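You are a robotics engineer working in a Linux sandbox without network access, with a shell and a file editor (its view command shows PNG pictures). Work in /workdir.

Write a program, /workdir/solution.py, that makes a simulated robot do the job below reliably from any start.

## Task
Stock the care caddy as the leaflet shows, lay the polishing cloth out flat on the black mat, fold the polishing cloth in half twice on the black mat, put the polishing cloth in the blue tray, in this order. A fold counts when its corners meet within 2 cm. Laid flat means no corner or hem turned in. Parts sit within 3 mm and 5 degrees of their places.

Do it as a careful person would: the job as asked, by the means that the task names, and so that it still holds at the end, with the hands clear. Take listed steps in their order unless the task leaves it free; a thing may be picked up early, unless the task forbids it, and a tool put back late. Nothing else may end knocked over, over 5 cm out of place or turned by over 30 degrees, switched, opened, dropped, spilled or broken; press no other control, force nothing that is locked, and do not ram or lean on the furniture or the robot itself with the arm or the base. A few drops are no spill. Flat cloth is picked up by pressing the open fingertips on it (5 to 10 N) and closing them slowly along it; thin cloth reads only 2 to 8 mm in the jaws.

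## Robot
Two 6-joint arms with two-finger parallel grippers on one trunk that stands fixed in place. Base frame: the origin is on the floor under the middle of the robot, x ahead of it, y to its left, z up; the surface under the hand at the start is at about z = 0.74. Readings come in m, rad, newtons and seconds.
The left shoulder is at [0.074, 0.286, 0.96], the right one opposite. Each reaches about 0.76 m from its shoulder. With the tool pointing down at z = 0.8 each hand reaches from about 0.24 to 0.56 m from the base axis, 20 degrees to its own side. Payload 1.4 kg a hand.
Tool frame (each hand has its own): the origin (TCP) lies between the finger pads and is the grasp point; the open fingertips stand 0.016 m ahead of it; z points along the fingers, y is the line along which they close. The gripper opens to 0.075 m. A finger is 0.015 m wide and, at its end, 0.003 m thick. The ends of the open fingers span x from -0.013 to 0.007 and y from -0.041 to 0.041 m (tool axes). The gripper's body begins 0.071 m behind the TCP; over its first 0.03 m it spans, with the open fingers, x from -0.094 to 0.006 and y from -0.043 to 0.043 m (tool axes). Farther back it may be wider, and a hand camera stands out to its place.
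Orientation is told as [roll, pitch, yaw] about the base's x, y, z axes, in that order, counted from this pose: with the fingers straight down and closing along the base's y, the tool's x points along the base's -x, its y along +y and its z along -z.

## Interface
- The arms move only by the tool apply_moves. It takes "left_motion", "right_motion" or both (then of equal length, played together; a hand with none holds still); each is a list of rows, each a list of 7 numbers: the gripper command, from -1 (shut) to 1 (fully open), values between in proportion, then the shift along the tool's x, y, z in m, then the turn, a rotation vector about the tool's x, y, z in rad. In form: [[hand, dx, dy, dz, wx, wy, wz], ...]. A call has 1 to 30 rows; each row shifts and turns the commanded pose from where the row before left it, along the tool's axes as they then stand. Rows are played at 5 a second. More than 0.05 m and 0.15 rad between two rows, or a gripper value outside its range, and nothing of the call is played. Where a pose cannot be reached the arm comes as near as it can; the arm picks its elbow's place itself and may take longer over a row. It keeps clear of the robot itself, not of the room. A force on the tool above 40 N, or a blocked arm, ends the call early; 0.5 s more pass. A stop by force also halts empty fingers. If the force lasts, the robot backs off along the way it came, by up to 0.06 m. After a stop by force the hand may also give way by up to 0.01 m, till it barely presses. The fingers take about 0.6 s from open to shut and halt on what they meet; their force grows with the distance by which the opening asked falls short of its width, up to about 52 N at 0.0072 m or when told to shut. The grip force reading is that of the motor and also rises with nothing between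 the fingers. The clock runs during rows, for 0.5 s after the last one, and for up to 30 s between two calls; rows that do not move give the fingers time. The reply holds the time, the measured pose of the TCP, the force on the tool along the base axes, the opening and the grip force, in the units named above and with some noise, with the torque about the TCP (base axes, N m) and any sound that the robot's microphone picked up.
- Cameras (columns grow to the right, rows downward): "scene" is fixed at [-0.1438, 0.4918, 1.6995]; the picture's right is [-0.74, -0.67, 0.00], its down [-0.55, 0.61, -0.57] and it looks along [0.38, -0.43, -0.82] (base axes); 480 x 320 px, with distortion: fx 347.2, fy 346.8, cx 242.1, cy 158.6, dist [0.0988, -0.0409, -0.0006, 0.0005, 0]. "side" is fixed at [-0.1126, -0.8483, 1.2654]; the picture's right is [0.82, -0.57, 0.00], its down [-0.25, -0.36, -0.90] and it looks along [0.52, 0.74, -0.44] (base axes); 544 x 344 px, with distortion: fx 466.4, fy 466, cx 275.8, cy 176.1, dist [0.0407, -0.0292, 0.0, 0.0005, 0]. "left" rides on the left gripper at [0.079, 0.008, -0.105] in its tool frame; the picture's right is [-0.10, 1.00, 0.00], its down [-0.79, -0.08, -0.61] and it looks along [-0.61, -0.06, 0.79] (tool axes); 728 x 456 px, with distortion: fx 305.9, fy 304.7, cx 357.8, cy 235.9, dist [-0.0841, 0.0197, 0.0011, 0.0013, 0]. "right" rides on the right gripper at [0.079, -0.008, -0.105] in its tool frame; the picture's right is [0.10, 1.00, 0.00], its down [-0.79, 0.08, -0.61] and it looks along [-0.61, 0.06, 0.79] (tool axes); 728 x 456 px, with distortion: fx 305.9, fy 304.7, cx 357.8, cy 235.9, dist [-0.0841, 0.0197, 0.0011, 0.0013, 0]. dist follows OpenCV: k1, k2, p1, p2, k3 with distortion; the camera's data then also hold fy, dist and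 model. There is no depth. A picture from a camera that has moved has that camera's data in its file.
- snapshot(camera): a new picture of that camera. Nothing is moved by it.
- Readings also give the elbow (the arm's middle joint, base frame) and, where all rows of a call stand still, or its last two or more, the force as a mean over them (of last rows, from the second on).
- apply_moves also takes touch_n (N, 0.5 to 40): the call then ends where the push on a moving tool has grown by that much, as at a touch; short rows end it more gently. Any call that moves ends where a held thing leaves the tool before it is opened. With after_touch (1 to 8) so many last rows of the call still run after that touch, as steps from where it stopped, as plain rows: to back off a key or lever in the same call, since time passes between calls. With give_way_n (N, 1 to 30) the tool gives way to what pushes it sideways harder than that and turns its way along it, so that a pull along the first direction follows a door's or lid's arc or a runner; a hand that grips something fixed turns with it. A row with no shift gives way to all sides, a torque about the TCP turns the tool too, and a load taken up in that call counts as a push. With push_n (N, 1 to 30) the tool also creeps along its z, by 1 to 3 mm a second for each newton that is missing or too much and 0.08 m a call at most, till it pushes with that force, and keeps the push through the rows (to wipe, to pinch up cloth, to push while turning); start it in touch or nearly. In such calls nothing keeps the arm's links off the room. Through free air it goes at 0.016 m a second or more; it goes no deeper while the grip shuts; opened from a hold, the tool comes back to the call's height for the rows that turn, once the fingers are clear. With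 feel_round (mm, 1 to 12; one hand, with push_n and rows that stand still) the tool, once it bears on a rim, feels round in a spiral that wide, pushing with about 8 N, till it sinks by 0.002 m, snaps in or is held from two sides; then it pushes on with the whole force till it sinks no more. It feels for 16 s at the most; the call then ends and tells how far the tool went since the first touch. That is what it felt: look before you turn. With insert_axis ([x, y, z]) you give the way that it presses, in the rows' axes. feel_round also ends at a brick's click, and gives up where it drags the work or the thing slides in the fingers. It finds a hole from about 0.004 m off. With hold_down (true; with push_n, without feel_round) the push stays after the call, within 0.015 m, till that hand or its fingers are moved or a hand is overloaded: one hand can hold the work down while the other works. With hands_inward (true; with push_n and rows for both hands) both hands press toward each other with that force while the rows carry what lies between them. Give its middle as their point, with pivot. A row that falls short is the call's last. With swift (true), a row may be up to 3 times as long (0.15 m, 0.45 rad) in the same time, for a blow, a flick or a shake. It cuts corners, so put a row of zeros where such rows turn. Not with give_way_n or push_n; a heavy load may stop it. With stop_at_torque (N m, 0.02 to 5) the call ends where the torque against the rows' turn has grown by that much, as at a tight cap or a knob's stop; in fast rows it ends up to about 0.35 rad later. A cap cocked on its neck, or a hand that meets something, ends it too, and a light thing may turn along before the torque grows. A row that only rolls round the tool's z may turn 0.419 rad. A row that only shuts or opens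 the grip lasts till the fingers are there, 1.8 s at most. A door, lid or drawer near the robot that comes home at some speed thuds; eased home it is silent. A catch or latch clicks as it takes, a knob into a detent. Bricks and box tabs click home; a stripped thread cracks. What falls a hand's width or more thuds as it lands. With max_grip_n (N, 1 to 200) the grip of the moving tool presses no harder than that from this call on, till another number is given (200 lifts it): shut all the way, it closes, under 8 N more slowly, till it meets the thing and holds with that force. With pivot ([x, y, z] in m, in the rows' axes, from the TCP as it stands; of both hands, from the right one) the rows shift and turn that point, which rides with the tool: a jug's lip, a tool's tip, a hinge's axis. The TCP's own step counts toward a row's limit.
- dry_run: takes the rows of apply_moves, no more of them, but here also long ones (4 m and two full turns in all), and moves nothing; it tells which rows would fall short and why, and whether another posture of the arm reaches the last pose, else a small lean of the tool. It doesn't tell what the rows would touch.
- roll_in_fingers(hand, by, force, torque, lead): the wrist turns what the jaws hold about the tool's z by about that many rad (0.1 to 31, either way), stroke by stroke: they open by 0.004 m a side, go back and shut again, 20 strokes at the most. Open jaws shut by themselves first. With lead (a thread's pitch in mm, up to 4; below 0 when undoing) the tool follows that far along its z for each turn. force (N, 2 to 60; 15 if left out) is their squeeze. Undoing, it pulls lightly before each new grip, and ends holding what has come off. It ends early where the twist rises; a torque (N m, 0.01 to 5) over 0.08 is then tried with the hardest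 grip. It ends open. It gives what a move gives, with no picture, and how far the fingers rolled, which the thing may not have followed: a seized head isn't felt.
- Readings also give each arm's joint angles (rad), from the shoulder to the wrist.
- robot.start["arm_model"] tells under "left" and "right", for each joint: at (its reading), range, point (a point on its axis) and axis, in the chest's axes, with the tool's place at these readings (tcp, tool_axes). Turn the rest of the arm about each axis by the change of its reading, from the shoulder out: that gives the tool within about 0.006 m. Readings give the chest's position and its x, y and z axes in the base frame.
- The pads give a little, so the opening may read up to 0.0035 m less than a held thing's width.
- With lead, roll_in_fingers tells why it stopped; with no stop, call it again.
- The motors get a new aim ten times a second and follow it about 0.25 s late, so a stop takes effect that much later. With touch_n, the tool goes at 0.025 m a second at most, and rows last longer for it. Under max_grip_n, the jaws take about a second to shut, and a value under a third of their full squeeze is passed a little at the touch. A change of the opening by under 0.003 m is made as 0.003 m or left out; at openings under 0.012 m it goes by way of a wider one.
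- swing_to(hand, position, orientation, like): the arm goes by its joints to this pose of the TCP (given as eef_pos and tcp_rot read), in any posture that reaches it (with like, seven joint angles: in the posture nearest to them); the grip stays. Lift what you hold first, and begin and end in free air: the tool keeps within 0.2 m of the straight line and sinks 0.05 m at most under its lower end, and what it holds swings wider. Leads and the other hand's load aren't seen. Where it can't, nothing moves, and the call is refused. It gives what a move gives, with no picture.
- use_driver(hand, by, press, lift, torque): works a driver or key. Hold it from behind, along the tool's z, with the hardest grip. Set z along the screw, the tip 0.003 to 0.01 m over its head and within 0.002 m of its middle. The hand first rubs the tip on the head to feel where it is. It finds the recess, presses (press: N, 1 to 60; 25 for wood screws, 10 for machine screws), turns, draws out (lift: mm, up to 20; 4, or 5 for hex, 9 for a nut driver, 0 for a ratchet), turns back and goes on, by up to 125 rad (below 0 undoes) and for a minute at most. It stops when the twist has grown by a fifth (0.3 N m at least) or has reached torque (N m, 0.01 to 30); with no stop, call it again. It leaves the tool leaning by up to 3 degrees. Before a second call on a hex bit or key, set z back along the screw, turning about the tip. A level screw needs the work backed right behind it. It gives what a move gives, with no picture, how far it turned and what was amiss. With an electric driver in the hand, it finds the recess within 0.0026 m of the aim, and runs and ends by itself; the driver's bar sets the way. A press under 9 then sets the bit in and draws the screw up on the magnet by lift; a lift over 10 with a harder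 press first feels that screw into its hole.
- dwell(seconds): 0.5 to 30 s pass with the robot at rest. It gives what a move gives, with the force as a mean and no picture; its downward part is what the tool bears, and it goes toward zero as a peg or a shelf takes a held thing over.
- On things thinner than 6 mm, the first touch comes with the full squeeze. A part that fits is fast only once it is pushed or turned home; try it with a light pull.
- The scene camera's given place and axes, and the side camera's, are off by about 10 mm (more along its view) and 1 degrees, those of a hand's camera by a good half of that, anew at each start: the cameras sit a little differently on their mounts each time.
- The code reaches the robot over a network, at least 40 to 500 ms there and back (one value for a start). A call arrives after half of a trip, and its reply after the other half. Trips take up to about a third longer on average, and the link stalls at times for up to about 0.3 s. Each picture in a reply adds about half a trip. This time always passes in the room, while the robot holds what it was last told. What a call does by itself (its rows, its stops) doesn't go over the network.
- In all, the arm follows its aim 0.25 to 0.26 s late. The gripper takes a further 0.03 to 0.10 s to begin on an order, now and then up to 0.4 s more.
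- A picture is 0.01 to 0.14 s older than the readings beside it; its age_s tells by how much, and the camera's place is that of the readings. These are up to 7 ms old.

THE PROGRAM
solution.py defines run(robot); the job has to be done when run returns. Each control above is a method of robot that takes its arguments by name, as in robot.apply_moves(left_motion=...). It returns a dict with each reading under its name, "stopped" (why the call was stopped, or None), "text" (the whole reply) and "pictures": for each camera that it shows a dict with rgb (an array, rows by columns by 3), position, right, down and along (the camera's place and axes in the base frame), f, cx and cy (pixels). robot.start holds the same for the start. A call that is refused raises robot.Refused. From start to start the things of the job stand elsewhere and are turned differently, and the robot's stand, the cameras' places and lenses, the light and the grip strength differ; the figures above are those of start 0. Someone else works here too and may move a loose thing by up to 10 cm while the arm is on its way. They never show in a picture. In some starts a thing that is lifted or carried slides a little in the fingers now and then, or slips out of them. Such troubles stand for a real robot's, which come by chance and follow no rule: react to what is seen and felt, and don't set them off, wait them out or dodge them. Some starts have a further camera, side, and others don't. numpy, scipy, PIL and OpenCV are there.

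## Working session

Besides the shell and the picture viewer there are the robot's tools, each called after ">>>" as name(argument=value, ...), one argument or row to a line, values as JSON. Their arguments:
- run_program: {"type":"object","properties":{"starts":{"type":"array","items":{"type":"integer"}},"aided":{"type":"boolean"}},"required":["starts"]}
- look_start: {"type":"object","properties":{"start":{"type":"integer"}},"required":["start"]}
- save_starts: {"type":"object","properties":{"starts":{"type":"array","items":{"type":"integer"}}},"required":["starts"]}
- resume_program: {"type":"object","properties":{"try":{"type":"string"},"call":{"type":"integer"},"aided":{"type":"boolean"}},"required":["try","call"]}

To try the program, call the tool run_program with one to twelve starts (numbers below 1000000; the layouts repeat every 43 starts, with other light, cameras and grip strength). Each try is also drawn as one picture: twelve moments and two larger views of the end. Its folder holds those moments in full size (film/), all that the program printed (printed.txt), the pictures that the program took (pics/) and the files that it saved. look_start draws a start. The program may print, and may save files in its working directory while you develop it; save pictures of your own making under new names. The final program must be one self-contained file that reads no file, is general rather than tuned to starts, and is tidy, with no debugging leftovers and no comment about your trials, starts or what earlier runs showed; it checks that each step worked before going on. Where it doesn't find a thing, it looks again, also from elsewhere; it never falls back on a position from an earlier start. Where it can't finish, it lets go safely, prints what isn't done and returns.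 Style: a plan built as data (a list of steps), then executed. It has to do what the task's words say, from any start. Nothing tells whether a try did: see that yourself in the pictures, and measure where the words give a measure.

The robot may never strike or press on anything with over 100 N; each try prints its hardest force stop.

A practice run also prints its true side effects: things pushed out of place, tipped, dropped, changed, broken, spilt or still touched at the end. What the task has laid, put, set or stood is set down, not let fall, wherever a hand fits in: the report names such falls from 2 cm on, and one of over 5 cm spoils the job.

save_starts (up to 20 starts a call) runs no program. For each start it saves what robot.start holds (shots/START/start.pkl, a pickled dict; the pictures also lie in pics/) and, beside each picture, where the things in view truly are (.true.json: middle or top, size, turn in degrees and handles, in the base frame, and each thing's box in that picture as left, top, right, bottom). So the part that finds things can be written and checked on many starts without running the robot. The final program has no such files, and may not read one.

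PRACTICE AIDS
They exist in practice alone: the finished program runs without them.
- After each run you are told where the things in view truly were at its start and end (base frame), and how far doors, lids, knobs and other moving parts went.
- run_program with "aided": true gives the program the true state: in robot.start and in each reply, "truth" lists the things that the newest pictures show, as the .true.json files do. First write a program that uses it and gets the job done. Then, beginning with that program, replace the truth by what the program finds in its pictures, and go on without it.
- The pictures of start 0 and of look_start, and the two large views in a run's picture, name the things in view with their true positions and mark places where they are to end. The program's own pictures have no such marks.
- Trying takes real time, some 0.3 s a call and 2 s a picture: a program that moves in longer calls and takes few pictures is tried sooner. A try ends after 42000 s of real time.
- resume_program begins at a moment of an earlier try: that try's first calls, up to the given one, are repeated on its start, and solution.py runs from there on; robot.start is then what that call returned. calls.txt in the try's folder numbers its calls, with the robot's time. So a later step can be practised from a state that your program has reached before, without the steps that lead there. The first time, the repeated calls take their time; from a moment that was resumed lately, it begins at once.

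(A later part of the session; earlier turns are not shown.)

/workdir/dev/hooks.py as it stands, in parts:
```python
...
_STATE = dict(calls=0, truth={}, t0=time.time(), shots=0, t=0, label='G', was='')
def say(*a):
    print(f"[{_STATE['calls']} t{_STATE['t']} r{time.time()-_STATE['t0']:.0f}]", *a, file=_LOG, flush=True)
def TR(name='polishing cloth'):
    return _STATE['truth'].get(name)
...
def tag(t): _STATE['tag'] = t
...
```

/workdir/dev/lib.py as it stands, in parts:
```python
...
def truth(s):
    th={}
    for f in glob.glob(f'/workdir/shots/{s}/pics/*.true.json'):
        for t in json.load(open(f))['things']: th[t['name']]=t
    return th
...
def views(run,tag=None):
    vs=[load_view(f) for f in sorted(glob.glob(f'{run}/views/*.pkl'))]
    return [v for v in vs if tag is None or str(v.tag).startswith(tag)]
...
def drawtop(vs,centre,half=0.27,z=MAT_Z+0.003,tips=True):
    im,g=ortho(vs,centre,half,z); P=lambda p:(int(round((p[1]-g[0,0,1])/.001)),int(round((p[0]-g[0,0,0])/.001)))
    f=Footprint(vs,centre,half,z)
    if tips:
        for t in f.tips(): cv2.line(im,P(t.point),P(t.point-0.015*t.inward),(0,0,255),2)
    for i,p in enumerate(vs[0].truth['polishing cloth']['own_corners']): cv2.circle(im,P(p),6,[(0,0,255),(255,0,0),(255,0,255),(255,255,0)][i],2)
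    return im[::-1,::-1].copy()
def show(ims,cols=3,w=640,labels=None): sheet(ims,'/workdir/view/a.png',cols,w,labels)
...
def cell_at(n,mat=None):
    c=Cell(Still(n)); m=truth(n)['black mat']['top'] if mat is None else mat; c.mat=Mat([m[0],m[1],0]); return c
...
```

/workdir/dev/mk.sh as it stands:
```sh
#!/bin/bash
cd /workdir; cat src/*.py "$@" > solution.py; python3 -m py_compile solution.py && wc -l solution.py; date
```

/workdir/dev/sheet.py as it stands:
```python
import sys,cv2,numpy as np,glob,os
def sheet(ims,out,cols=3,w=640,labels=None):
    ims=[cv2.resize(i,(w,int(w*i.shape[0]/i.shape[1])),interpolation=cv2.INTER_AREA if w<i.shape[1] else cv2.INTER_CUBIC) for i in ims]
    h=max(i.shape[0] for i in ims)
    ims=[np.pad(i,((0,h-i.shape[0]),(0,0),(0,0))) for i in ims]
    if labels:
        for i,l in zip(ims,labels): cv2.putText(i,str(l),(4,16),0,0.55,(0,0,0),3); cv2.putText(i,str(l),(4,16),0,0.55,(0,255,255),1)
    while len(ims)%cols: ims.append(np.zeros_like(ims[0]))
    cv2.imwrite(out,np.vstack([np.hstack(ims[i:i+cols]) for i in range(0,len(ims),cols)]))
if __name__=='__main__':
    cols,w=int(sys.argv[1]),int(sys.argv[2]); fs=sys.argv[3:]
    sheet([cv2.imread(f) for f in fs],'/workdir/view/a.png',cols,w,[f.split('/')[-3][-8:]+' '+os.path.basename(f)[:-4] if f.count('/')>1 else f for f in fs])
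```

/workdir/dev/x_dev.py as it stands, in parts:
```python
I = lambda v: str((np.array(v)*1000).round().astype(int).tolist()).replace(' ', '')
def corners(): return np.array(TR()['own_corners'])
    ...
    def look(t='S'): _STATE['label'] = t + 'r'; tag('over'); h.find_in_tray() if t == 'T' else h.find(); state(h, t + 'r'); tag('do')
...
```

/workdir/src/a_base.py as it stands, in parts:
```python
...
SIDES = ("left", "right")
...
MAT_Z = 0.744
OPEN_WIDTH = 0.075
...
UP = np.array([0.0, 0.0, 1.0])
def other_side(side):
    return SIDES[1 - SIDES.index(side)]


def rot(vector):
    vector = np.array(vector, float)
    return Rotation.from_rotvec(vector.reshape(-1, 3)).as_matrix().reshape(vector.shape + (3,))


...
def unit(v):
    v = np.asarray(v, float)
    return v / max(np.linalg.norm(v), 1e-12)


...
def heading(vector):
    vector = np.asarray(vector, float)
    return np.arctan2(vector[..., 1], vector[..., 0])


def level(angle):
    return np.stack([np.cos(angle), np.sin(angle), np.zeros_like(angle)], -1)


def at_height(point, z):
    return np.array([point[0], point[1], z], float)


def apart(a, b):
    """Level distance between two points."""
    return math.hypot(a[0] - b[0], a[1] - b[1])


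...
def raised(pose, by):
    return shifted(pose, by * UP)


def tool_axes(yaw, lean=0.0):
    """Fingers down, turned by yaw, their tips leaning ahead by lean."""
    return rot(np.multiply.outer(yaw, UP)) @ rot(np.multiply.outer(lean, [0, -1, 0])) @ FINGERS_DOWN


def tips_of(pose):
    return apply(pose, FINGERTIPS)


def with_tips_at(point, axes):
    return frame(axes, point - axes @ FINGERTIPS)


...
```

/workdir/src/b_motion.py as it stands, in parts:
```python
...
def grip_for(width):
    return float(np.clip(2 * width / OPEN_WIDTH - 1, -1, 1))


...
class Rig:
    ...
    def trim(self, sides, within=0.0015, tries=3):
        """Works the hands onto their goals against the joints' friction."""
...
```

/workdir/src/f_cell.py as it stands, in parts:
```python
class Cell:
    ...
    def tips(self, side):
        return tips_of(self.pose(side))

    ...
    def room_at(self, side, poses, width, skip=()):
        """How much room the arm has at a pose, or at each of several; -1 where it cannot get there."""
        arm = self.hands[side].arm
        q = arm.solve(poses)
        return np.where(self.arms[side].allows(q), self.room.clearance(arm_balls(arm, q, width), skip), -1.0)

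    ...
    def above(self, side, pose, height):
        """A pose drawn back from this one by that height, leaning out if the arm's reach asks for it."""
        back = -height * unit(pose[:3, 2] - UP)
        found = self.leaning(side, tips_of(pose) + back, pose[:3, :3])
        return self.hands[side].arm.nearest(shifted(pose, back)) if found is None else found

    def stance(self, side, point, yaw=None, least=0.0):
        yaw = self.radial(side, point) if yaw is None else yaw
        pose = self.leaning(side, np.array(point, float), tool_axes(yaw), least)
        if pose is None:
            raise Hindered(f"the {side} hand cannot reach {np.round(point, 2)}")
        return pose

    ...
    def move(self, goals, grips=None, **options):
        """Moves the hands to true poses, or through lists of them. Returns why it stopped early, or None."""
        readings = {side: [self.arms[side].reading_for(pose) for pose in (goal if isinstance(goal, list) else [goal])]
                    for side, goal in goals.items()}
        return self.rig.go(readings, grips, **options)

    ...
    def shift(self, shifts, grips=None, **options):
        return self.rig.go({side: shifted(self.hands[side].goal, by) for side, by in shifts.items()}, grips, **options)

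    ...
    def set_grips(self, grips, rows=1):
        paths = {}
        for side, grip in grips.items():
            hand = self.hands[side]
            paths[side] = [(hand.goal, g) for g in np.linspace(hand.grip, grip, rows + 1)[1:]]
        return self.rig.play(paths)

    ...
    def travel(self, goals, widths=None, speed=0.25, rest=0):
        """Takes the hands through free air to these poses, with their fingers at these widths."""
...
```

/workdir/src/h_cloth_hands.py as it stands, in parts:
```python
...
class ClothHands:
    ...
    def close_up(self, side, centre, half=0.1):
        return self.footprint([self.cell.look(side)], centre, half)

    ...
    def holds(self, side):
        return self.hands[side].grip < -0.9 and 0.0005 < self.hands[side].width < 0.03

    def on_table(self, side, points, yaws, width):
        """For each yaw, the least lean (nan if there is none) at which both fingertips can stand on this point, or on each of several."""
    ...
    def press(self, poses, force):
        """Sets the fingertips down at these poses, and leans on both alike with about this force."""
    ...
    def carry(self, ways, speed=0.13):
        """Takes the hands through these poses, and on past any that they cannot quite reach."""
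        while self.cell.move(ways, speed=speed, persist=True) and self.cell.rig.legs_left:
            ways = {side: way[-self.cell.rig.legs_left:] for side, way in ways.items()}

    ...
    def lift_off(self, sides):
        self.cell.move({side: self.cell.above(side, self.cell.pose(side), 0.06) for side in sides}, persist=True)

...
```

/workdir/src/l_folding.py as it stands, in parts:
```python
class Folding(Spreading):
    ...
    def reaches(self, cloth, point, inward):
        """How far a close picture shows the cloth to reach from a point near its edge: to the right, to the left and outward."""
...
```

```bash
cd /workdir; cat dev/lib.py | head -60; cat src/g_cloth_sight.py; cat dev/vv.py dev/st.py
```

```text
import sys,pickle,glob,json,os
_ns={}
for f in sorted(glob.glob('/workdir/src/*.py')): exec(compile(open(f).read(),f,'exec'),globals())
sys.path.insert(0,'/workdir/dev')
from sheet import sheet
np.set_printoptions(precision=4,suppress=True,linewidth=160)
def start(s): return pickle.load(open(f'/workdir/shots/{s}/start.pkl','rb'))
def truth(s):
    th={}
    for f in glob.glob(f'/workdir/shots/{s}/pics/*.true.json'):
        for t in json.load(open(f))['things']: th[t['name']]=t
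    return th
STARTS=sorted(int(x) for x in os.listdir('/workdir/shots'))
def zoom(im,x0,y0,x1,y1,k=3,step=20,gain=1.0):
    c=cv2.resize(np.clip(im[y0:y1,x0:x1]*gain,0,255).astype(np.uint8),None,fx=k,fy=k,interpolation=cv2.INTER_CUBIC)
    for x in range(-(-x0//step)*step,x1,step):
        X=int((x-x0+.5)*k); cv2.line(c,(X,0),(X,8),(0,0,255)); cv2.putText(c,str(x),(X-12,20),0,0.38,(0,0,255))
        for y in range(-(-y0//step)*step,y1,step): cv2.circle(c,(X,int((y-y0+.5)*k)),1,(0,0,255),-1)
    for y in range(-(-y0//step)*step,y1,step):
        Y=int((y-y0+.5)*k); cv2.putText(c,str(y),(0,Y+4),0,0.38,(0,0,255))
    return c
def load_view(f):
    d=pickle.load(open(f,'rb')); v=View.__new__(View); v.__dict__.update(d); v.images={}
    v.rgb=cv2.imdecode(d['png'],1); v.hidden=np.unpackbits(d['hid'])[:v.height*v.width].reshape(v.height,v.width)>0
    return v
def views(run,tag=None):
    vs=[load_view(f) for f in sorted(glob.glob(f'{run}/views/*.pkl'))]
    return [v for v in vs if tag is None or str(v.tag).startswith(tag)]
def marked(v):
    im=v.rgb[...,::-1].copy(); c=v.truth.get('polishing cloth')
    if c:
        for i,p in enumerate(v.project(np.array(c['own_corners']))):
            if np.isfinite(p).all() and abs(p).max()<3000: cv2.circle(im,tuple(np.round(p).astype(int)),7,[(0,0,255),(255,0,0),(255,0,255),(255,255,0)][i],2)
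    return im
def ortho(vs,centre,half=0.27,z=MAT_Z+0.003,step=0.001):
    g=level_grid([*centre[:2],0],(half,half),step,z); acc=np.zeros(g.shape,np.float32); best=np.full(g.shape[:2],-9.0)
    for v in vs:
        px=v.project(g); ok=sample((~v.hidden).astype(np.float32),px)>.99
        d=g-v.pose[:3,3]; sc=np.where(ok,-np.linalg.norm(d[...,:2],axis=2),-9); up=sc>best
        acc[up]=sample(v.rgb,px)[up]; best=np.maximum(best,sc)
    return acc[...,::-1].astype(np.uint8).copy(),g
def drawtop(vs,centre,half=0.27,z=MAT_Z+0.003,tips=True):
    im,g=ortho(vs,centre,half,z); P=lambda p:(int(round((p[1]-g[0,0,1])/.001)),int(round((p[0]-g[0,0,0])/.001)))
    f=Footprint(vs,centre,half,z)
    if tips:
        for t in f.tips(): cv2.line(im,P(t.point),P(t.point-0.015*t.inward),(0,0,255),2)
    for i,p in enumerate(vs[0].truth['polishing cloth']['own_corners']): cv2.circle(im,P(p),6,[(0,0,255),(255,0,0),(255,0,255),(255,255,0)][i],2)
    return im[::-1,::-1].copy()
def show(ims,cols=3,w=640,labels=None): sheet(ims,'/workdir/view/a.png',cols,w,labels)
class Still:
    Refused=RuntimeError
    def __init__(s,n): s.start=start(n)
def cell_at(n,mat=None):
    c=Cell(Still(n)); m=truth(n)['black mat']['top'] if mat is None else mat; c.mat=Mat([m[0],m[1],0]); return c
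def virtual(c,side,pose,width,otherpose=None):
    v=View(c.rig.robot.start['pictures'][side]); v.pose=pose@c.arms[side].mount(); v.hidden=gripper_mask(v,c.arms[side].finger_mount,width)
    if otherpose is not None: v.hide_balls(*c.balls(SIDES[1-SIDES.index(side)],otherpose,width))
    return v


class Tip:
    """A pointed place on the cloth's outline, the way into the cloth from it, and the chance that it is a corner."""

    def __init__(self, point, inward, index, chance=1.0):
        self.point, self.inward, self.index, self.chance = point, inward, index, chance


class Footprint:
    """The cloth as seen from above, put together from pictures."""

    def __init__(self, views, centre, half, z, things=(), step=0.001, walls=()):
        self.grid, self.step = level_grid([*centre[:2], 0], (half, half), step, z), step
        lowest = np.full(self.grid.shape[:2], np.inf, np.float32)
        for view in views:
            pixels = view.project(self.grid)
            hidden = np.any([view.hidden] + [view.covered_by(thing.corners(), 4) for thing in things], axis=0)
            seen = sample((~hidden).astype(np.float32), pixels) > 0.99
            lowest = np.where(seen, np.minimum(lowest, sample(view.cached(clothiness), pixels)), lowest)
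        for wall in walls:
            lowest[wall.distance(self.grid) < 0] = 0
        self.known = np.isfinite(lowest)
        mask = cv2.morphologyEx((self.known & (lowest > 1)).astype(np.uint8), cv2.MORPH_OPEN, None)
        count, labels, stats, _ = cv2.connectedComponentsWithStats(mask)
        self.area, self.middle, self.outline, self.free = 0.0, np.array(centre), np.zeros((0, 3)), np.zeros(0, bool)
        if count > 1:
            self.mask = ndimage.binary_fill_holes(labels == 1 + np.argmax(stats[1:, cv2.CC_STAT_AREA]))
            self.area = self.mask.sum() * step ** 2
            self.middle = self.grid[self.mask].mean(axis=0)
            self.trace()

    def trace(self):
        """The outline, anticlockwise at even steps, and which of its points are truly the cloth's edge."""
        contour = max(cv2.findContours(self.mask.astype(np.uint8), cv2.RETR_EXTERNAL, cv2.CHAIN_APPROX_NONE)[0], key=len)[:, 0]
        free = ndimage.binary_erosion(self.known, iterations=3)[contour[:, 1], contour[:, 0]]
        points = ndimage.gaussian_filter1d(self.grid[contour[:, 1], contour[:, 0]], 1.0, axis=0, mode="wrap")
        if np.cross(points - self.middle, np.roll(points, -1, axis=0) - self.middle)[:, 2].sum() < 0:
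            points, free = points[::-1], free[::-1]
        run = np.r_[0, np.cumsum(np.linalg.norm(np.diff(points, axis=0, append=points[:1]), axis=1))]
        at = np.arange(0, run[-1], self.step)
        self.outline = np.column_stack([np.interp(at, run, np.r_[column, column[0]]) for column in points.T])
        self.free = np.interp(at, run, np.r_[free, free[0]]) > 0.99

    def at(self, index):
        return self.outline[index % len(self.outline)]

    def straight_run(self, index, way, tolerance=0.004):
        """For how many steps the outline runs straight on from a point."""
        best = 0
        for length in range(20, min(320, len(self.outline) // 2), 5):
            piece = self.at(index + way * np.arange(3, length))
            if np.ptp(piece @ np.cross(UP, unit(piece[-1] - piece[0]))) > tolerance + 0.02 * length * self.step:
                break
            best = length
        return best

    def tips(self, span=22, widest=2.3):
        if len(self.outline) < 6 * span:
            return []
        back, ahead = (np.roll(self.outline, k, axis=0) - self.outline for k in (span, -span))
        angles = np.arctan2(np.cross(ahead, back)[:, 2], np.sum(ahead * back, axis=1)) % (2 * math.pi)
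        sharpest = angles == ndimage.minimum_filter1d(angles, 2 * span + 1, mode="wrap")
        clear = ndimage.minimum_filter1d(self.free, span + 1, mode="wrap")
        found = []
        for i in np.flatnonzero(sharpest & clear & (angles < widest)):
            inward = unit(unit(back[i]) + unit(ahead[i]))
            index = i - 8 + np.argmin(self.at(i + np.arange(-8, 9)) @ inward)
            around = self.mask[np.linalg.norm(self.grid - self.at(index), axis=2) < 0.05].mean()
            odds = math.exp(3.8 - 15.5 * around - 2.6 * max(angles[i] - 1.7, 0) + 34 * self.area)
            found.append(Tip(self.at(index), inward, index, odds / (1 + odds)))
        return found

    def hem_chance(self, first, second):
        """The chance that two tips are the ends of one hem."""
        length, count = apart(first.point, second.point), len(self.outline)
        run = abs(wrap(first.index - second.index, count)) * self.step
        beside = (self.outline - first.point) @ np.cross(UP, unit(second.point - first.point))
        odds = 4 * first.chance * second.chance * math.exp(
            -18 * min(beside.max(), -beside.min()) - 40 * max(run - 0.3, 0) - 10 * max(0.26 - length, 0) - 89 * max(length - 0.285, 0))
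        return odds / (1 + odds)

    def corner(self, near, inward):
        """Where the two hems that run toward a place would meet, or None if they are not both in view."""
        offsets, meeting = self.outline[self.free] - near, np.array(near)
        hems = [rot(turn * UP) @ inward for turn in (math.pi / 4, -math.pi / 4)]
        for along, across in (hems, hems[::-1]):
            on_hem = (np.abs(offsets @ along - 0.065) < 0.03) & (np.abs(offsets @ across) < 0.03)
            if on_hem.sum() < 12:
                return None
            meeting += np.median(offsets[on_hem] @ across) * across
        return meeting

    def bluntness(self, near, inward, depth=0.01):
        """How much seems cut off the square corner near a place."""
        offsets = self.grid[self.mask] - near
        within = offsets[np.linalg.norm(offsets, axis=1) < 0.06] @ inward
        return np.sum(within < within.min() + depth) * self.step ** 2 / (2 * depth) - depth / 2 if len(within) else 0.06

    def outermost(self, near, outward, within=0.045):
        """The point of the cloth's edge near a place that lies farthest in a direction, or None if it is not in view."""
        close = np.flatnonzero(np.linalg.norm((self.outline - near)[:, :2], axis=1) < within)
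        index = close[np.argmax(self.outline[close] @ outward)] if len(close) else None
        return self.outline[index] if index is not None and self.free[index] and apart(self.outline[index], near) < within - 0.003 else None


class Quad:
    """The four straight sides that best fit a footprint; its corners go anticlockwise from the near right one."""

    def __init__(self, footprint):
        outline = footprint.outline
        box = cv2.boxPoints(cv2.minAreaRect((outline[:, :2] * 1000).astype(np.float32))) / 1000
        box = np.column_stack([box, outline[:4, 2]])
        box = box[np.argsort(heading(box - box.mean(axis=0)))]
        lines, self.dent = [], 0.0
        for start, end, last in zip(box, np.roll(box, -1, axis=0), np.roll(box, 1, axis=0)):
            along, across = [(outline - start) @ way / (way @ way) for way in (end - start, last - start)]
            on_side = (np.abs(along - 0.5) < 0.36) & (across < 0.5)
            slope, offset = np.polyfit(along[on_side], across[on_side], 1) if on_side.sum() > 10 else (0, 0)
            lines.append(np.cross(*[at_height(start + s * (end - start) + (offset + slope * s) * (last - start), 1) for s in (0, 1)]))
            self.dent = max(self.dent, np.max((across - offset - slope * along)[on_side], initial=0) * apart(start, last))
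        meetings = np.cross(lines, np.roll(lines, 1, axis=0))
        self.corners = np.array([at_height(point / point[2], box[0, 2]) for point in meetings])
        self.middle = self.corners.mean(axis=0)
        edges = np.roll(self.corners, -1, axis=0) - self.corners
        self.sides = np.linalg.norm(edges, axis=1)
        self.inwards = np.array([unit(unit(after) - unit(before)) for after, before in zip(edges, np.roll(edges, 1, axis=0))])
        self.missing = np.array([np.min((outline - corner) @ inward) for corner, inward in zip(self.corners, self.inwards)])
        self.blunt = np.array([footprint.bluntness(corner, inward) for corner, inward in zip(self.corners, self.inwards)])
        self.yaw = heading(edges[0] - edges[2] + np.cross(edges[1] - edges[3], UP))
        self.size = np.array([self.sides[::2].mean(), self.sides[1::2].mean()])
        self.box = np.array([apart(*box[:2]), apart(*box[1:3])])
        self.fill = footprint.area / self.box.prod()


def clothiness(rgb):
    """Over 1 where the picture shows the yellow cloth."""
    yellow = yellowness(rgb)
    logs = log_colours(rgb)
    tint = np.median(np.append(yellow[(np.abs(yellow) < 0.25) & (np.abs(greenness(rgb)) < 0.1)], 0.0))
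    glare = np.clip((np.exp(logs[..., :2].min(axis=2)) - 215) / 30, 0, 1)
    needed = 0.30 - 0.24 * glare
    return (np.minimum((yellow - tint) / needed, 3) * (logs[..., 0] > logs[..., 1] - 0.1)).astype(np.float32)
"""vv.py run_start:call[:to] ... : full views, upright"""
from lib import *
ims=[];labs=[]
for a in sys.argv[1:]:
    r,*n=a.split(':'); lo=int(n[0]); hi=int(n[-1])
    for f in sorted(glob.glob(f'runs/{r}/views/*.pkl'),key=lambda f:int(os.path.basename(f).split('_')[0])):
        if lo<=int(os.path.basename(f).split('_')[0])<=hi:
            v=load_view(f)
            if not str(v.tag).startswith(os.environ.get('T','')): continue
            im=marked(v) if v.truth.get('polishing cloth') else v.rgb[...,::-1].copy()
            if os.environ.get('HID'): im[v.hidden]//=2
            ims.append(im[::-1,::-1].copy()); labs.append(f"{r[4:]} {v.name} {v.tag}")
show(ims,int(os.environ.get('C',3)),int(os.environ.get('W',560)),labs)
"""st.py run_start ... : stage views and the last top view, one row a run"""
from lib import *
ims=[];labs=[];C=0
for r in sys.argv[1:]:
    vs=sorted(views(f'runs/{r}',''),key=lambda v:int(v.name.split('_')[0])); n=len(ims)
    for v in vs:
        if str(v.tag).startswith('st') and v.tag[3:] not in os.environ.get('X','').split():
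            ims.append(marked(v)[::-1,::-1][:,136:592].copy()); labs.append(f"{r[:3]} {v.tag}")
    g=[v for v in vs if str(v.tag).startswith('over')]; g=[v for v in g if v.tag==g[-1].tag][-2:]
    ims.append(drawtop(g,g[-1].truth['polishing cloth']['centre'],float(os.environ.get('H',0.13)),tips=False)); labs.append(r); C=max(C,len(ims)-n)
show(ims,int(os.environ.get('C',C)),int(os.environ.get('W',240)),labs)
```

```bash
cd /workdir; cat > dev/t_roll.py <<'E'
from lib import *
def page(point, inward, roll, lean, face=0.0):
    across = np.cross(UP, inward); yaw = heading(across) if across[0] > 0 else heading(-across)
    return with_tips_at(point, rot(np.multiply.outer(-np.asarray(roll), across)) @ tool_axes(yaw + face, lean))
c = cell_at(0, (0.403, 0.03))
p = page(np.zeros(3), np.array([0, -1., 0]), 0.9, 0.0); print(p)
rolls = np.radians(np.arange(70, -71, -5))
for mat in [(0.353, 0.13), (0.353, 0.03), (0.353, -0.02), (0.403, 0.08), (0.403, -0.02), (0.453, 0.03), (0.453, -0.02), (0.503, 0.08), (0.503, -0.02)]:
    c = cell_at(0, mat)
    for xs in sorted({max(0.33, mat[0] - 0.105), max(0.38, mat[0] - 0.06)}):
        out = []
        for side, e in (('left', 1), ('left', -1)):
            for lean in (0, 15, 30):
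                inward = np.array([0, -e, 0.])
                a = c.room_at(side, page(np.array([xs, mat[1] + e*0.135, MAT_Z + 0.012]), inward, rolls, math.radians(lean)), 0.03) > 0.002
                b = c.room_at(side, page(np.array([xs, mat[1] - e*0.135, MAT_Z + 0.012]), inward, rolls, math.radians(lean)), 0.01) > 0.002
                f = lambda ok: '%3d..%3d' % (np.degrees(rolls[ok]).max().round(), np.degrees(rolls[ok]).min().round()) if ok.any() else '   --   '
                out.append(f'e{e:2d} l{lean:2d} {f(a)} > {f(b)}')
        print(mat, round(xs, 3), ' | '.join(out[:3])); print(' '*20, ' | '.join(out[3:]))
E
./py dev/t_roll.py; cat src/e_room.py | sed -n 1,87p
```

```text
[[-1.      0.      0.      0.002 ]
 [ 0.      0.6216 -0.7833  0.0125]
 [ 0.     -0.7833 -0.6216  0.0099]
 [ 0.      0.      0.      1.    ]]
(0.353, 0.13) 0.33 e 1 l 0  65..-65 >  65..-20 | e 1 l15  65..-65 >  65..-30 | e 1 l30    --    >    --   
                     e-1 l 0  20..-65 >  65..-65 | e-1 l15  30..-65 >  65..-65 | e-1 l30    --    >    --   
(0.353, 0.13) 0.38 e 1 l 0  65..-65 >  65..-15 | e 1 l15  65..-65 >  65..-30 | e 1 l30  65..-65 >  65..-40
                     e-1 l 0  15..-65 >  65..-65 | e-1 l15  30..-65 >  65..-65 | e-1 l30  40..-65 >  65..-65
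(0.353, 0.03) 0.33 e 1 l 0  65..-50 >  65..  0 | e 1 l15  65..-60 >  65..-10 | e 1 l30    --    >    --   
                     e-1 l 0   0..-65 >  50..-65 | e-1 l15  10..-65 >  60..-65 | e-1 l30    --    >    --   
(0.353, 0.03) 0.38 e 1 l 0  65..-45 >  65.. 10 | e 1 l15  65..-60 >  65.. -5 | e 1 l30  65..-65 >  65..-15
                     e-1 l 0 -10..-65 >  45..-65 | e-1 l15   5..-65 >  60..-65 | e-1 l30  15..-65 >  65..-65
(0.353, -0.02) 0.33 e 1 l 0  65..-45 >  65.. 10 | e 1 l15  65..-55 >  65..  0 | e 1 l30    --    >    --   
                     e-1 l 0 -10..-65 >  45..-65 | e-1 l15   0..-65 >  55..-65 | e-1 l30    --    >    --   
(0.353, -0.02) 0.38 e 1 l 0  65..-35 >  65.. 20 | e 1 l15  65..-50 >  65..  5 | e 1 l30  65..-60 >  65.. -5
                     e-1 l 0 -20..-65 >  35..-65 | e-1 l15  -5..-65 >  50..-65 | e-1 l30   5..-65 >  60..-65
(0.403, 0.08) 0.33 e 1 l 0  65..-60 >  65..-15 | e 1 l15  65..-65 >  65..-25 | e 1 l30    --    >    --   
                     e-1 l 0  15..-65 >  60..-65 | e-1 l15  25..-65 >  65..-65 | e-1 l30    --    >    --   
(0.403, 0.08) 0.38 e 1 l 0  65..-55 >  65.. -5 | e 1 l15  65..-65 >  65..-15 | e 1 l30  65..-65 >  65..-25
                     e-1 l 0   5..-65 >  55..-65 | e-1 l15  15..-65 >  65..-65 | e-1 l30  25..-65 >  65..-65
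(0.403, -0.02) 0.33 e 1 l 0  65..-45 >  65.. 10 | e 1 l15  65..-55 >  65..  0 | e 1 l30    --    >    --   
                     e-1 l 0 -10..-65 >  45..-65 | e-1 l15   0..-65 >  55..-65 | e-1 l30    --    >    --   
(0.403, -0.02) 0.38 e 1 l 0  65..-35 >  65.. 20 | e 1 l15  65..-50 >  65..  5 | e 1 l30  65..-60 >  65.. -5
                     e-1 l 0 -20..-65 >  35..-65 | e-1 l15  -5..-65 >  50..-65 | e-1 l30   5..-65 >  60..-65
(0.453, 0.03) 0.348 e 1 l 0  65..-50 >  65..  0 | e 1 l15  65..-60 >  65..-10 | e 1 l30  65..-65 >  65..-20
                     e-1 l 0   0..-65 >  50..-65 | e-1 l15  10..-65 >  60..-65 | e-1 l30  20..-65 >  65..-65
(0.453, 0.03) 0.393 e 1 l 0  65..-45 >  65.. 10 | e 1 l15  65..-60 >  65..  0 | e 1 l30  65..-65 >  65..-15
                     e-1 l 0 -10..-65 >  45..-65 | e-1 l15   0..-65 >  60..-65 | e-1 l30  15..-65 >  65..-65
(0.453, -0.02) 0.348 e 1 l 0  65..-40 >  65.. 15 | e 1 l15  65..-50 >  65..  5 | e 1 l30  65..-65 >  65.. -5
                     e-1 l 0 -15..-65 >  40..-65 | e-1 l15  -5..-65 >  50..-65 | e-1 l30   5..-65 >  65..-65
(0.453, -0.02) 0.393 e 1 l 0  65..-35 >  65.. 20 | e 1 l15  65..-50 >  65.. 10 | e 1 l30  65..-60 >  65..  0
                     e-1 l 0 -20..-65 >  35..-65 | e-1 l15 -10..-65 >  50..-65 | e-1 l30   0..-65 >  60..-65
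(0.503, 0.08) 0.398 e 1 l 0  65..-50 >  65..  0 | e 1 l15  65..-65 >  65..-15 | e 1 l30  65..-65 >  65..-25
                     e-1 l 0   0..-65 >  50..-65 | e-1 l15  15..-65 >  65..-65 | e-1 l30  25..-65 >  65..-65
(0.503, 0.08) 0.443 e 1 l 0  65..-45 >  65.. 15 | e 1 l15  65..-65 >  65.. -5 | e 1 l30  65..-65 >  65..-20
                     e-1 l 0 -15..-65 >  45..-65 | e-1 l15   5..-65 >  65..-65 | e-1 l30  20..-65 >  65..-65
(0.503, -0.02) 0.398 e 1 l 0  65..-35 >  65.. 25 | e 1 l15  65..-50 >  65.. 10 | e 1 l30  65..-60 >  65..  0
                     e-1 l 0 -25..-65 >  35..-65 | e-1 l15 -10..-65 >  50..-65 | e-1 l30   0..-65 >  60..-65
(0.503, -0.02) 0.443 e 1 l 0  65..-25 >  65.. 35 | e 1 l15  65..-45 >  65.. 20 | e 1 l30  65..-60 >  65..  5
                     e-1 l 0 -35..-65 >  25..-65 | e-1 l15 -20..-65 >  45..-65 | e-1 l30  -5..-65 >  60..-65


# Balls (x, y, z, radius; tool axes) that cover a finger from its inner face outward, and the rest of the hand.
FINGER_BALLS = np.array([[x, y, z, radius] for xs, y, z, radius in [
    ((0.004, -0.002), 0.0, 0.013, 0.003), ((0.003, -0.005, -0.012), 0.001, 0.0, 0.004),
    ((0.002, -0.010, -0.022), 0.003, -0.013, 0.005), ((-0.001, -0.017, -0.033), 0.008, -0.03, 0.008),
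    ((-0.004, -0.026, -0.046), 0.012, -0.052, 0.012)] for x in xs])
HAND_BALLS = np.array([[x, y, -0.083, 0.021] for x in (-0.012, -0.044, -0.076) for y in (-0.03, 0.0, 0.03)] + [
    [-0.044, 0.0, -0.11, 0.042], [-0.044, 0.0, -0.166, 0.045], [-0.044, 0.0, -0.216, 0.05],
    [0.03, 0.0, -0.135, 0.022], [0.085, 0.0, -0.115, 0.026]])
FINGER_BALL_COUNT = 2 * len(FINGER_BALLS)
ARMS_MARGIN = 0.025
TRUNK_X, TRUNK_Z = 0.163, 0.86


def arm_balls(arm, q, width):
    """Middles and radii of balls that cover a hand and its forearm, at one set of joint angles or several."""
    fingers = [FINGER_BALLS * [1, sign, 1, 1] + [0, sign * width / 2, 0, 0] for sign in (-1, 1)]
    balls = np.vstack(fingers + [HAND_BALLS])
    tool, points, _ = arm.chain(q)
    elbow, wrist = points[..., 2:3, :], points[..., 3:4, :]
    forearm = elbow + np.linspace(0, 1, 5)[:, None] * (wrist - elbow)
    return np.concatenate([apply(tool, balls[:, :3]), forearm], -2), np.r_[balls[:, 3], 0.06, 0.042, 0.042, 0.042, 0.04]


def between(first, second):
    """The least room between the balls of two arms, for each of their postures."""
    distances = np.linalg.norm(first[0][..., :, None, :] - second[0][..., None, :, :], axis=-1)
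    return np.min(distances - first[1][:, None] - second[1], axis=(-2, -1)) - ARMS_MARGIN


def beyond(offsets):
    """Distance from a solid, given how far a point lies outside each of its faces."""
    return np.linalg.norm(np.maximum(offsets, 0), axis=-1) + np.minimum(offsets.max(axis=-1), 0)


class Block:
    def __init__(self, pose, half):
        self.pose, self.half = pose, np.array(half, float)

    def distance(self, points):
        return beyond(np.abs(apply(inverse(self.pose), points)) - self.half)

    def corners(self):
        return apply(self.pose, self.half * [[x, y, z] for x in (-1, 1) for y in (-1, 1) for z in (-1, 1)])


class Rim(Block):
    """The four walls of a tray."""

    def distance(self, points):
        inner = np.abs(apply(inverse(self.pose), points))[..., :2] - self.half[:2] + 0.008
        return np.maximum(super().distance(points), -inner.max(axis=-1))


class Post:
    """A cylinder that stands on this pose."""

    def __init__(self, pose, radius, height):
        self.pose, self.radius, self.height = pose, radius, height

    def distance(self, points):
        x, y, z = np.moveaxis(apply(inverse(self.pose), points), -1, 0)
        return beyond(np.stack([np.hypot(x, y) - self.radius, np.abs(z - self.height / 2) - self.height / 2], -1))

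    def corners(self):
        return apply(self.pose, np.vstack([z * UP + self.radius * circle(10) for z in (0.0, self.height)]))


class Room:
    """What the arms must keep clear of; slack is how far they may come into the margin round the robot's own body."""

    BODY = {"robot": Block(standing([TRUNK_X - 0.2, 0.0, TRUNK_Z - 0.2]), (0.208, 0.43, 0.208)),
            "left shoulder": Post(standing([0.06, 0.3, 0.72]), 0.06, 0.3), "right shoulder": Post(standing([0.06, -0.3, 0.72]), 0.06, 0.3)}

    def __init__(self):
        self.things, self.slack = dict(self.BODY), 0.0

    def distance(self, points, skip=()):
        return np.min([thing.distance(points) + self.slack * (name in self.BODY)
                       for name, thing in self.things.items() if name not in skip], axis=0)

    def clearance(self, balls, skip=()):
        middles, radii = balls
        height = middles[..., 2] - MAT_Z
        height[..., :FINGER_BALL_COUNT] += 0.025
        return np.min(np.minimum(height, self.distance(middles, skip)) - radii, axis=-1)
```

```bash
cd /workdir; cat > dev/x_p.py <<'E'
def page(point, inward, roll, lean=0.0):
    across = np.cross(UP, inward); yaw = heading(across) if across[0] > 0 else heading(-across)
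    return with_tips_at(point, rot(np.multiply.outer(-np.asarray(roll), across)) @ tool_axes(yaw, lean))
def watch(h, side, name, B, o=None):
    t = _STATE['tag']; tag('st ' + name); h.cell.look(side); tag(t); k = corners(); o = h.cell.tips(other_side(side)) if o is None else o
    say('   ST', name, *[f'{i}:' + I(B @ (k[i] - o)) for i in range(4)], 'w', I([h.hands[s].width for s in SIDES]))
def p1(h, e=1, W=70, W2=48, F=10.0, inset=10, roll=60, lean=10, depth=13, Wi=38, aside=0, stop=0, slack=0.12, r2=0.98, wipe=35, zend=12):
    cell, quad, R = h.cell, h.quad, math.radians; side = 'left' if e > 0 else 'right'; eye = other_side(side)
    W, W2, inset, depth, Wi, aside = [v/1000 for v in (W, W2, inset, depth, Wi, aside)]; roll, lean = R(roll), R(lean)
    ends = [at_height(quad.corners[i].mean(axis=0), MAT_Z) for i in ([2, 3], [0, 1])][::e]; inward = unit(ends[1] - ends[0]); ahead = level(quad.yaw); B = np.array([ahead, inward, UP])
    point = ends[0] + inset*inward
    pose = with_tips_at(point, tool_axes(heading(inward), h.on_table(side, point, [heading(inward)], W)[0]))
    spot = at_height(ends[1], 0.9) + 0.16*inward - 0.06*ahead; spot[0] = max(spot[0], 0.26)
    cell.travel({side: cell.above(side, pose, 0.09), eye: cell.stance(eye, spot, e*1.25, 0.25)}, {side: W, eye: OPEN_WIDTH}, rest=1)
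    right, left, out = h.reaches(h.close_up(side, quad.middle, 0.2), point, inward); say('   aim', I([right, left, out]))
    point = point + (left - right)/2*np.cross(UP, inward) + (inset - out)*inward + aside*ahead; pose = with_tips_at(point, pose[:3, :3]); hem = point - inset*inward
    h.press({side: pose}, F); z0 = cell.tips(side)[2]
    cell.set_grips({side: grip_for(W2)}, 5); watch(h, eye, 'hump', B, hem)
    cell.move({side: [raised(pose, 0.012), raised(pose, 0.045)]}, speed=0.1)
    n = math.sin(roll)*UP + math.cos(roll)*inward
    def at(d, z): return page(hem + d*inward + z*UP + (Wi/2 + 0.003)*n, inward, roll, lean)
    cell.travel({side: at(-0.03, 0.04)}, {side: Wi}); cell.move({side: at(-0.02, 0.004)}, speed=0.12, rest=1); cell.rig.trim([side])
    tag('st own'); cell.look(side); watch(h, eye, 'before', B, hem); say('   z0', I(z0 - MAT_Z), 'top', I(TR()['top_z'] - MAT_Z), 'F', h.hands[side].force)
    cell.move({side: at(depth, 0.002)}, speed=0.06, rest=1); say('   in', I(B @ (cell.tips(side) - tips_of(at(depth, 0.002)))), 'F', h.hands[side].force)
    tag('st own'); cell.look(side); watch(h, eye, 'in', B, hem)
    cell.set_grips({side: -1.0}, 6); tag('st own'); cell.look(side); watch(h, eye, 'shut', B, hem)
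    if stop == 1 or not h.holds(side): return
    mid = at_height((ends[0] + ends[1])/2 + (hem - ends[0]), MAT_Z + 0.005); L = apart(*ends)/2 - depth
    last = mid + (L + depth - 0.016)*inward + (zend/1000 - 0.005)*UP
    rolls = np.radians(np.arange(-60, 41, 5)); final = rolls[np.argmax(cell.room_at(side, page(last + 0.01*UP, inward, rolls, lean), 0.02) > 0.003)]; say('   final roll', round(math.degrees(final)))
    def arc(t):
        t = R(t); r = L*(1 - slack*math.sin(2*t)**2) if t < math.pi/2 else L*(1 - (1 - r2)*math.sin(t)**0.3)
        return page(mid + r*(math.sin(t)*UP - math.cos(t)*inward), inward, np.clip(math.pi/2 - t, final, roll), lean)
    h.carry({side: [arc(t) for t in (20, 35, 50, 65, 80, 95)]}, 0.1); watch(h, eye, 'top', B)
    h.carry({side: [arc(t) for t in (110, 125, 140, 152)]}, 0.1); watch(h, eye, 'down', B)
    h.carry({side: [arc(163), page(last, inward, final, lean)]}, 0.08); watch(h, eye, 'placed', B)
    cell.set_grips({side: grip_for(0.016)}, 3); cell.shift({side: wipe/1000*inward}, speed=0.06); h.lift_off([side])
E
dev/mk.sh dev/hooks.py dev/x_dev.py dev/x_p.py; echo "119 118_start4 258 look('F');p1(h);look('G')" >> dev/resume.txt; ls runs | tail -3; sed -n 255,262p runs/118_start4/calls.txt | cut -c1-100; grep -n "STATE F" runs/118_start4/log.txt | cut -c1-200
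```

```text
2880 solution.py
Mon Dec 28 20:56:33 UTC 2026
118_start6
118_start8
118_start9
255 341.8 s apply_moves
256 344.5 s apply_moves
257 344.6 s snapshot
258 344.9 s snapshot
259 345.4 s dry_run
260 348.8 s apply_moves
261 348.9 s snapshot
262 350.9 s apply_moves
39:[258 t344.5 r1776] STATE F10 open 0.5 area 0.0426 sides [145,292,145,291] fill 0.976 dent 3 yaw -2 box [148,294] mat 1 MEET {21:4,30:5} z [9,1,1,7]
```

>>> resume_program(
  try="118_start4",
  call=258,
  aided=true,
)

```text
start 4: the program ran to its end; ended at 390 s after 34 calls; force stops 0; side effects: none; picture: runs/119_start4/film.png
truly, at the start (base frame, m): floor oil bottle middle [0.307, -0.371, 0.79], turned -9.0 degrees; beeswax jar middle [0.217, -0.405, 0.76], turned -30.0 degrees; felt buffer middle [0.242, -0.295, 0.764], turned 134.0 degrees; light stain pot middle [0.311, -0.217, 0.763], turned -86.0 degrees; dark stain pot middle [0.202, -0.18, 0.763], turned -34.0 degrees; polishing cloth middle [0.54, 0.347, 0.757], its own corners [[0.495, 0.348, 0.741], [0.536, 0.25, 0.741], [0.476, 0.334, 0.753], [0.635, 0.452, 0.742]], 24% lying open; black mat top [0.353, 0.03, 0.744], turned -90.0 degrees; tray top [0.282, 0.381, 0.744], turned -91.0 degrees; care caddy middle [0.423, -0.295, 0.753], turned -90.0 degrees; blue tray middle [0.282, 0.381, 0.75], turned -91.0 degrees; leaflet middle [0.706, -0.135, 0.873], turned -89.0 degrees
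truly, at the end (base frame, m): floor oil bottle middle [0.307, -0.371, 0.79], turned -9.0 degrees; beeswax jar middle [0.217, -0.405, 0.76], turned -30.0 degrees; felt buffer middle [0.242, -0.295, 0.764], turned 134.0 degrees; light stain pot middle [0.311, -0.217, 0.763], turned -86.0 degrees; dark stain pot middle [0.202, -0.18, 0.763], turned -34.0 degrees; polishing cloth middle [0.353, -0.068, 0.75], its own corners [[0.409, -0.152, 0.75], [0.401, -0.153, 0.762], [0.462, -0.019, 0.745], [0.405, -0.154, 0.748]], 33% lying open; black mat top [0.353, 0.03, 0.744], turned -90.0 degrees; tray top [0.282, 0.381, 0.744], turned -91.0 degrees; blue tray middle [0.282, 0.381, 0.75], turned -91.0 degrees; care caddy middle [0.423, -0.295, 0.753], turned -90.0 degrees
```

```bash
cd /workdir; cut -c1-260 runs/119_start4/log.txt; C=4 W=420 T=st ./py dev/vv.py 119_start4:258:300
```

```text
[261 t346.7 r1512] STATE Fr open 0.5 area 0.0426 sides [145,292,145,291] fill 0.974 dent 2 yaw -2 box [149,294] mat 1 MEET {21:4,30:5} z [9,1,1,7]
[263 t349.8 r1519]    aim [73,72,5]
[269 t357.0 r1582]    ST hump 0:[69,281,8] 1:[55,3,1] 2:[53,-1,1] 3:[64,284,6] w [48,75]
[274 t364.1 r1613]    ST before 0:[68,281,9] 1:[64,4,1] 2:[62,0,1] 3:[64,284,7] w [38,75]
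[274 t364.1 r1613]    z0 6 top 13 F [ 0.2 -0.5  1.3]
[275 t365.9 r1623]    in [-1,-1,1] F [1.7 1.7 0.5]
[277 t365.9 r1628]    ST in 0:[68,280,12] 1:[63,8,1] 2:[60,4,1] 3:[64,284,8] w [38,75]
[280 t373.5 r1698]    ST shut 0:[68,280,12] 1:[61,7,7] 2:[58,4,8] 3:[64,284,8] w [2,75]
[280 t373.5 r1698]    final roll 0
[282 t377.7 r1731]    ST top 0:[66,119,-124] 1:[30,-39,-22] 2:[91,-54,-135] 3:[62,124,-128] w [2,75]
[284 t380.1 r1751]    ST down 0:[64,17,-56] 1:[67,-1,-12] 2:[105,-110,-67] 3:[61,22,-60] w [2,75]
[286 t381.8 r1766]    ST placed 0:[65,6,-7] 1:[60,6,8] 2:[106,-123,-13] 3:[62,8,-9] w [2,75]
[292 t390.0 r1812] STATE Gr open 0.33 area 0.0265 sides [246,133,123,253] fill 0.703 dent 72 yaw -4 box [189,199] mat 1 MEET {10:14,30:4,31:14} z [6,18,1,4]
[292 t390.0 r1812] END
```

View /workdir/view/a.png

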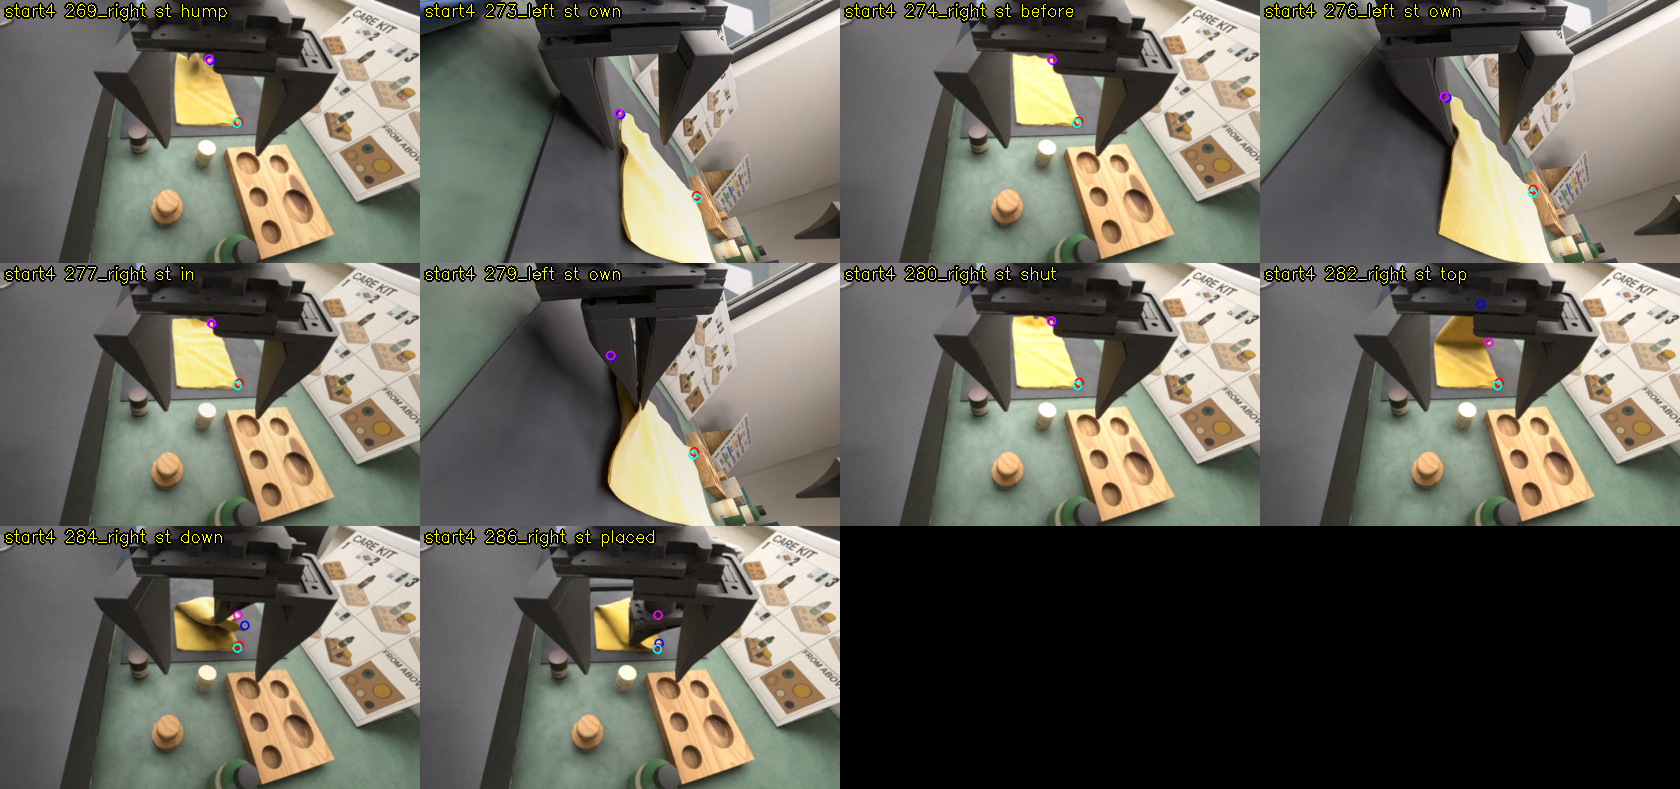

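```bash
cd /workdir; cat > dev/t.py <<'E'
from lib import *
vs={v.name:v for v in views('runs/119_start4')}
ims=[cv2.resize(vs[n].rgb[...,::-1][::-1,::-1][130:456,250:560],None,fx=2,fy=2,interpolation=cv2.INTER_CUBIC) for n in ('273_left','276_left')]
g=[v for v in vs.values() if str(v.tag).startswith('over')][-2:]
ims.append(drawtop(g,g[-1].truth['polishing cloth']['centre'],0.16,tips=False))
show(ims,3,520)
E
./py dev/t.py; sed -n 1,40p runs/119_start4/calls.log | cut -c1-120
```

```text
259 346.7 go l tips [299,240,315] aim [-2,2,5] F [0.1,-0.7,-1.2] w 74.9 tilt 163 | r tips [296,-177,316] aim [1,-3,5] F 
262 349.8 go l tips [359,147,89] aim [-60,95,232] F [0.3,1.5,0.1] w 70.0 tilt 0 | r tips [278,-292,157] aim [22,110,163]
264 351.9 go l tips [357,140,9] aim [-2,4,75] F [0.1,-0.6,0.7] w 70.0 tilt 2 | r tips [278,-292,157] aim [2,-3,-1] F [0.
265 353.1 go l tips [357,140,6] aim [-5,1,-2] F [0.1,0.1,7.3] w 70.0 tilt 3 | r tips [278,-292,157] aim [2,-3,-1] F [1.3
266 354.1 go l tips [358,141,6] aim [-6,0,-11] F [-1.7,0.2,9.2] w 70.0 tilt 4 | r tips [278,-292,157] aim [2,-3,-1] F [0
267 355.1 go l tips [358,141,6] aim [-6,2,-17] F [-3.2,1.4,10.0] w 70.0 tilt -9 | r tips [278,-292,157] aim [2,-3,-1] F 
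268 357.0 set_grips l tips [361,141,6] aim [-1,-2,-15] F [-1.7,0.5,8.2] w 47.5 tilt 1 | r tips [278,-292,157] aim [2,-3,
270 358.4 go l tips [359,142,43] aim [2,-3,-53] F [0.7,-0.8,-1.9] w 47.5 tilt 2 | r tips [278,-292,157] aim [2,-3,-1] F 
271 362.8 go l tips [358,169,58] aim [1,-46,-6] F [0.1,1.0,0.0] w 38.3 tilt -862 | r tips [277,-292,156] aim [3,-3,0] F 
272 364.1 go l tips [357,158,23] aim [-2,11,33] F [0.2,-0.5,1.3] w 38.3 tilt -865 | r tips [277,-292,156] aim [3,-3,0] F
275 365.9 go l tips [356,127,22] aim [-3,30,-2] F [1.7,1.7,0.5] w 38.3 tilt -869 | r tips [277,-293,156] aim [3,-3,0] F 
278 373.5 set_grips l tips [355,126,21] aim [-1,-1,0] F [0.1,0.2,-0.2] w 1.7 tilt -867 | r tips [277,-292,156] aim [3,-3
281 377.7 go l tips [353,-10,136] aim [0,148,-120] F [-2.2,1.3,-0.6] w 1.7 tilt -11 | r tips [277,-293,156] aim [3,-3,0]
283 380.1 go l tips [350,-112,68] aim [2,102,65] F [-1.5,2.3,0.0] w 1.7 tilt -10 | r tips [277,-293,156] aim [3,-3,0] F 
285 381.8 go l tips [349,-125,14] aim [0,11,50] F [-0.6,1.0,1.6] w 1.7 tilt -7 | r tips [277,-293,156] aim [3,-3,0] F [0
287 383.6 set_grips l tips [349,-126,13] aim [-4,3,-9] F [0.1,0.1,1.1] w 16.5 tilt -6 | r tips [277,-293,156] aim [3,-3,
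288 384.9 go l tips [342,-149,14] aim [3,26,-10] F [0.7,-0.9,0.9] w 16.5 tilt 0 | r tips [277,-293,156] aim [3,-3,0] F [
289 385.9 go l tips [336,-150,73] aim [3,-1,-64] F [1.0,-0.9,0.5] w 16.5 tilt -70 | r tips [277,-293,156] aim [3,-3,0] F
290 390.0 go l tips [300,242,316] aim [35,-384,-240] F [0.6,0.4,0.8] w 74.9 tilt 162 | r tips [299,-178,314] aim [-22,-1
```

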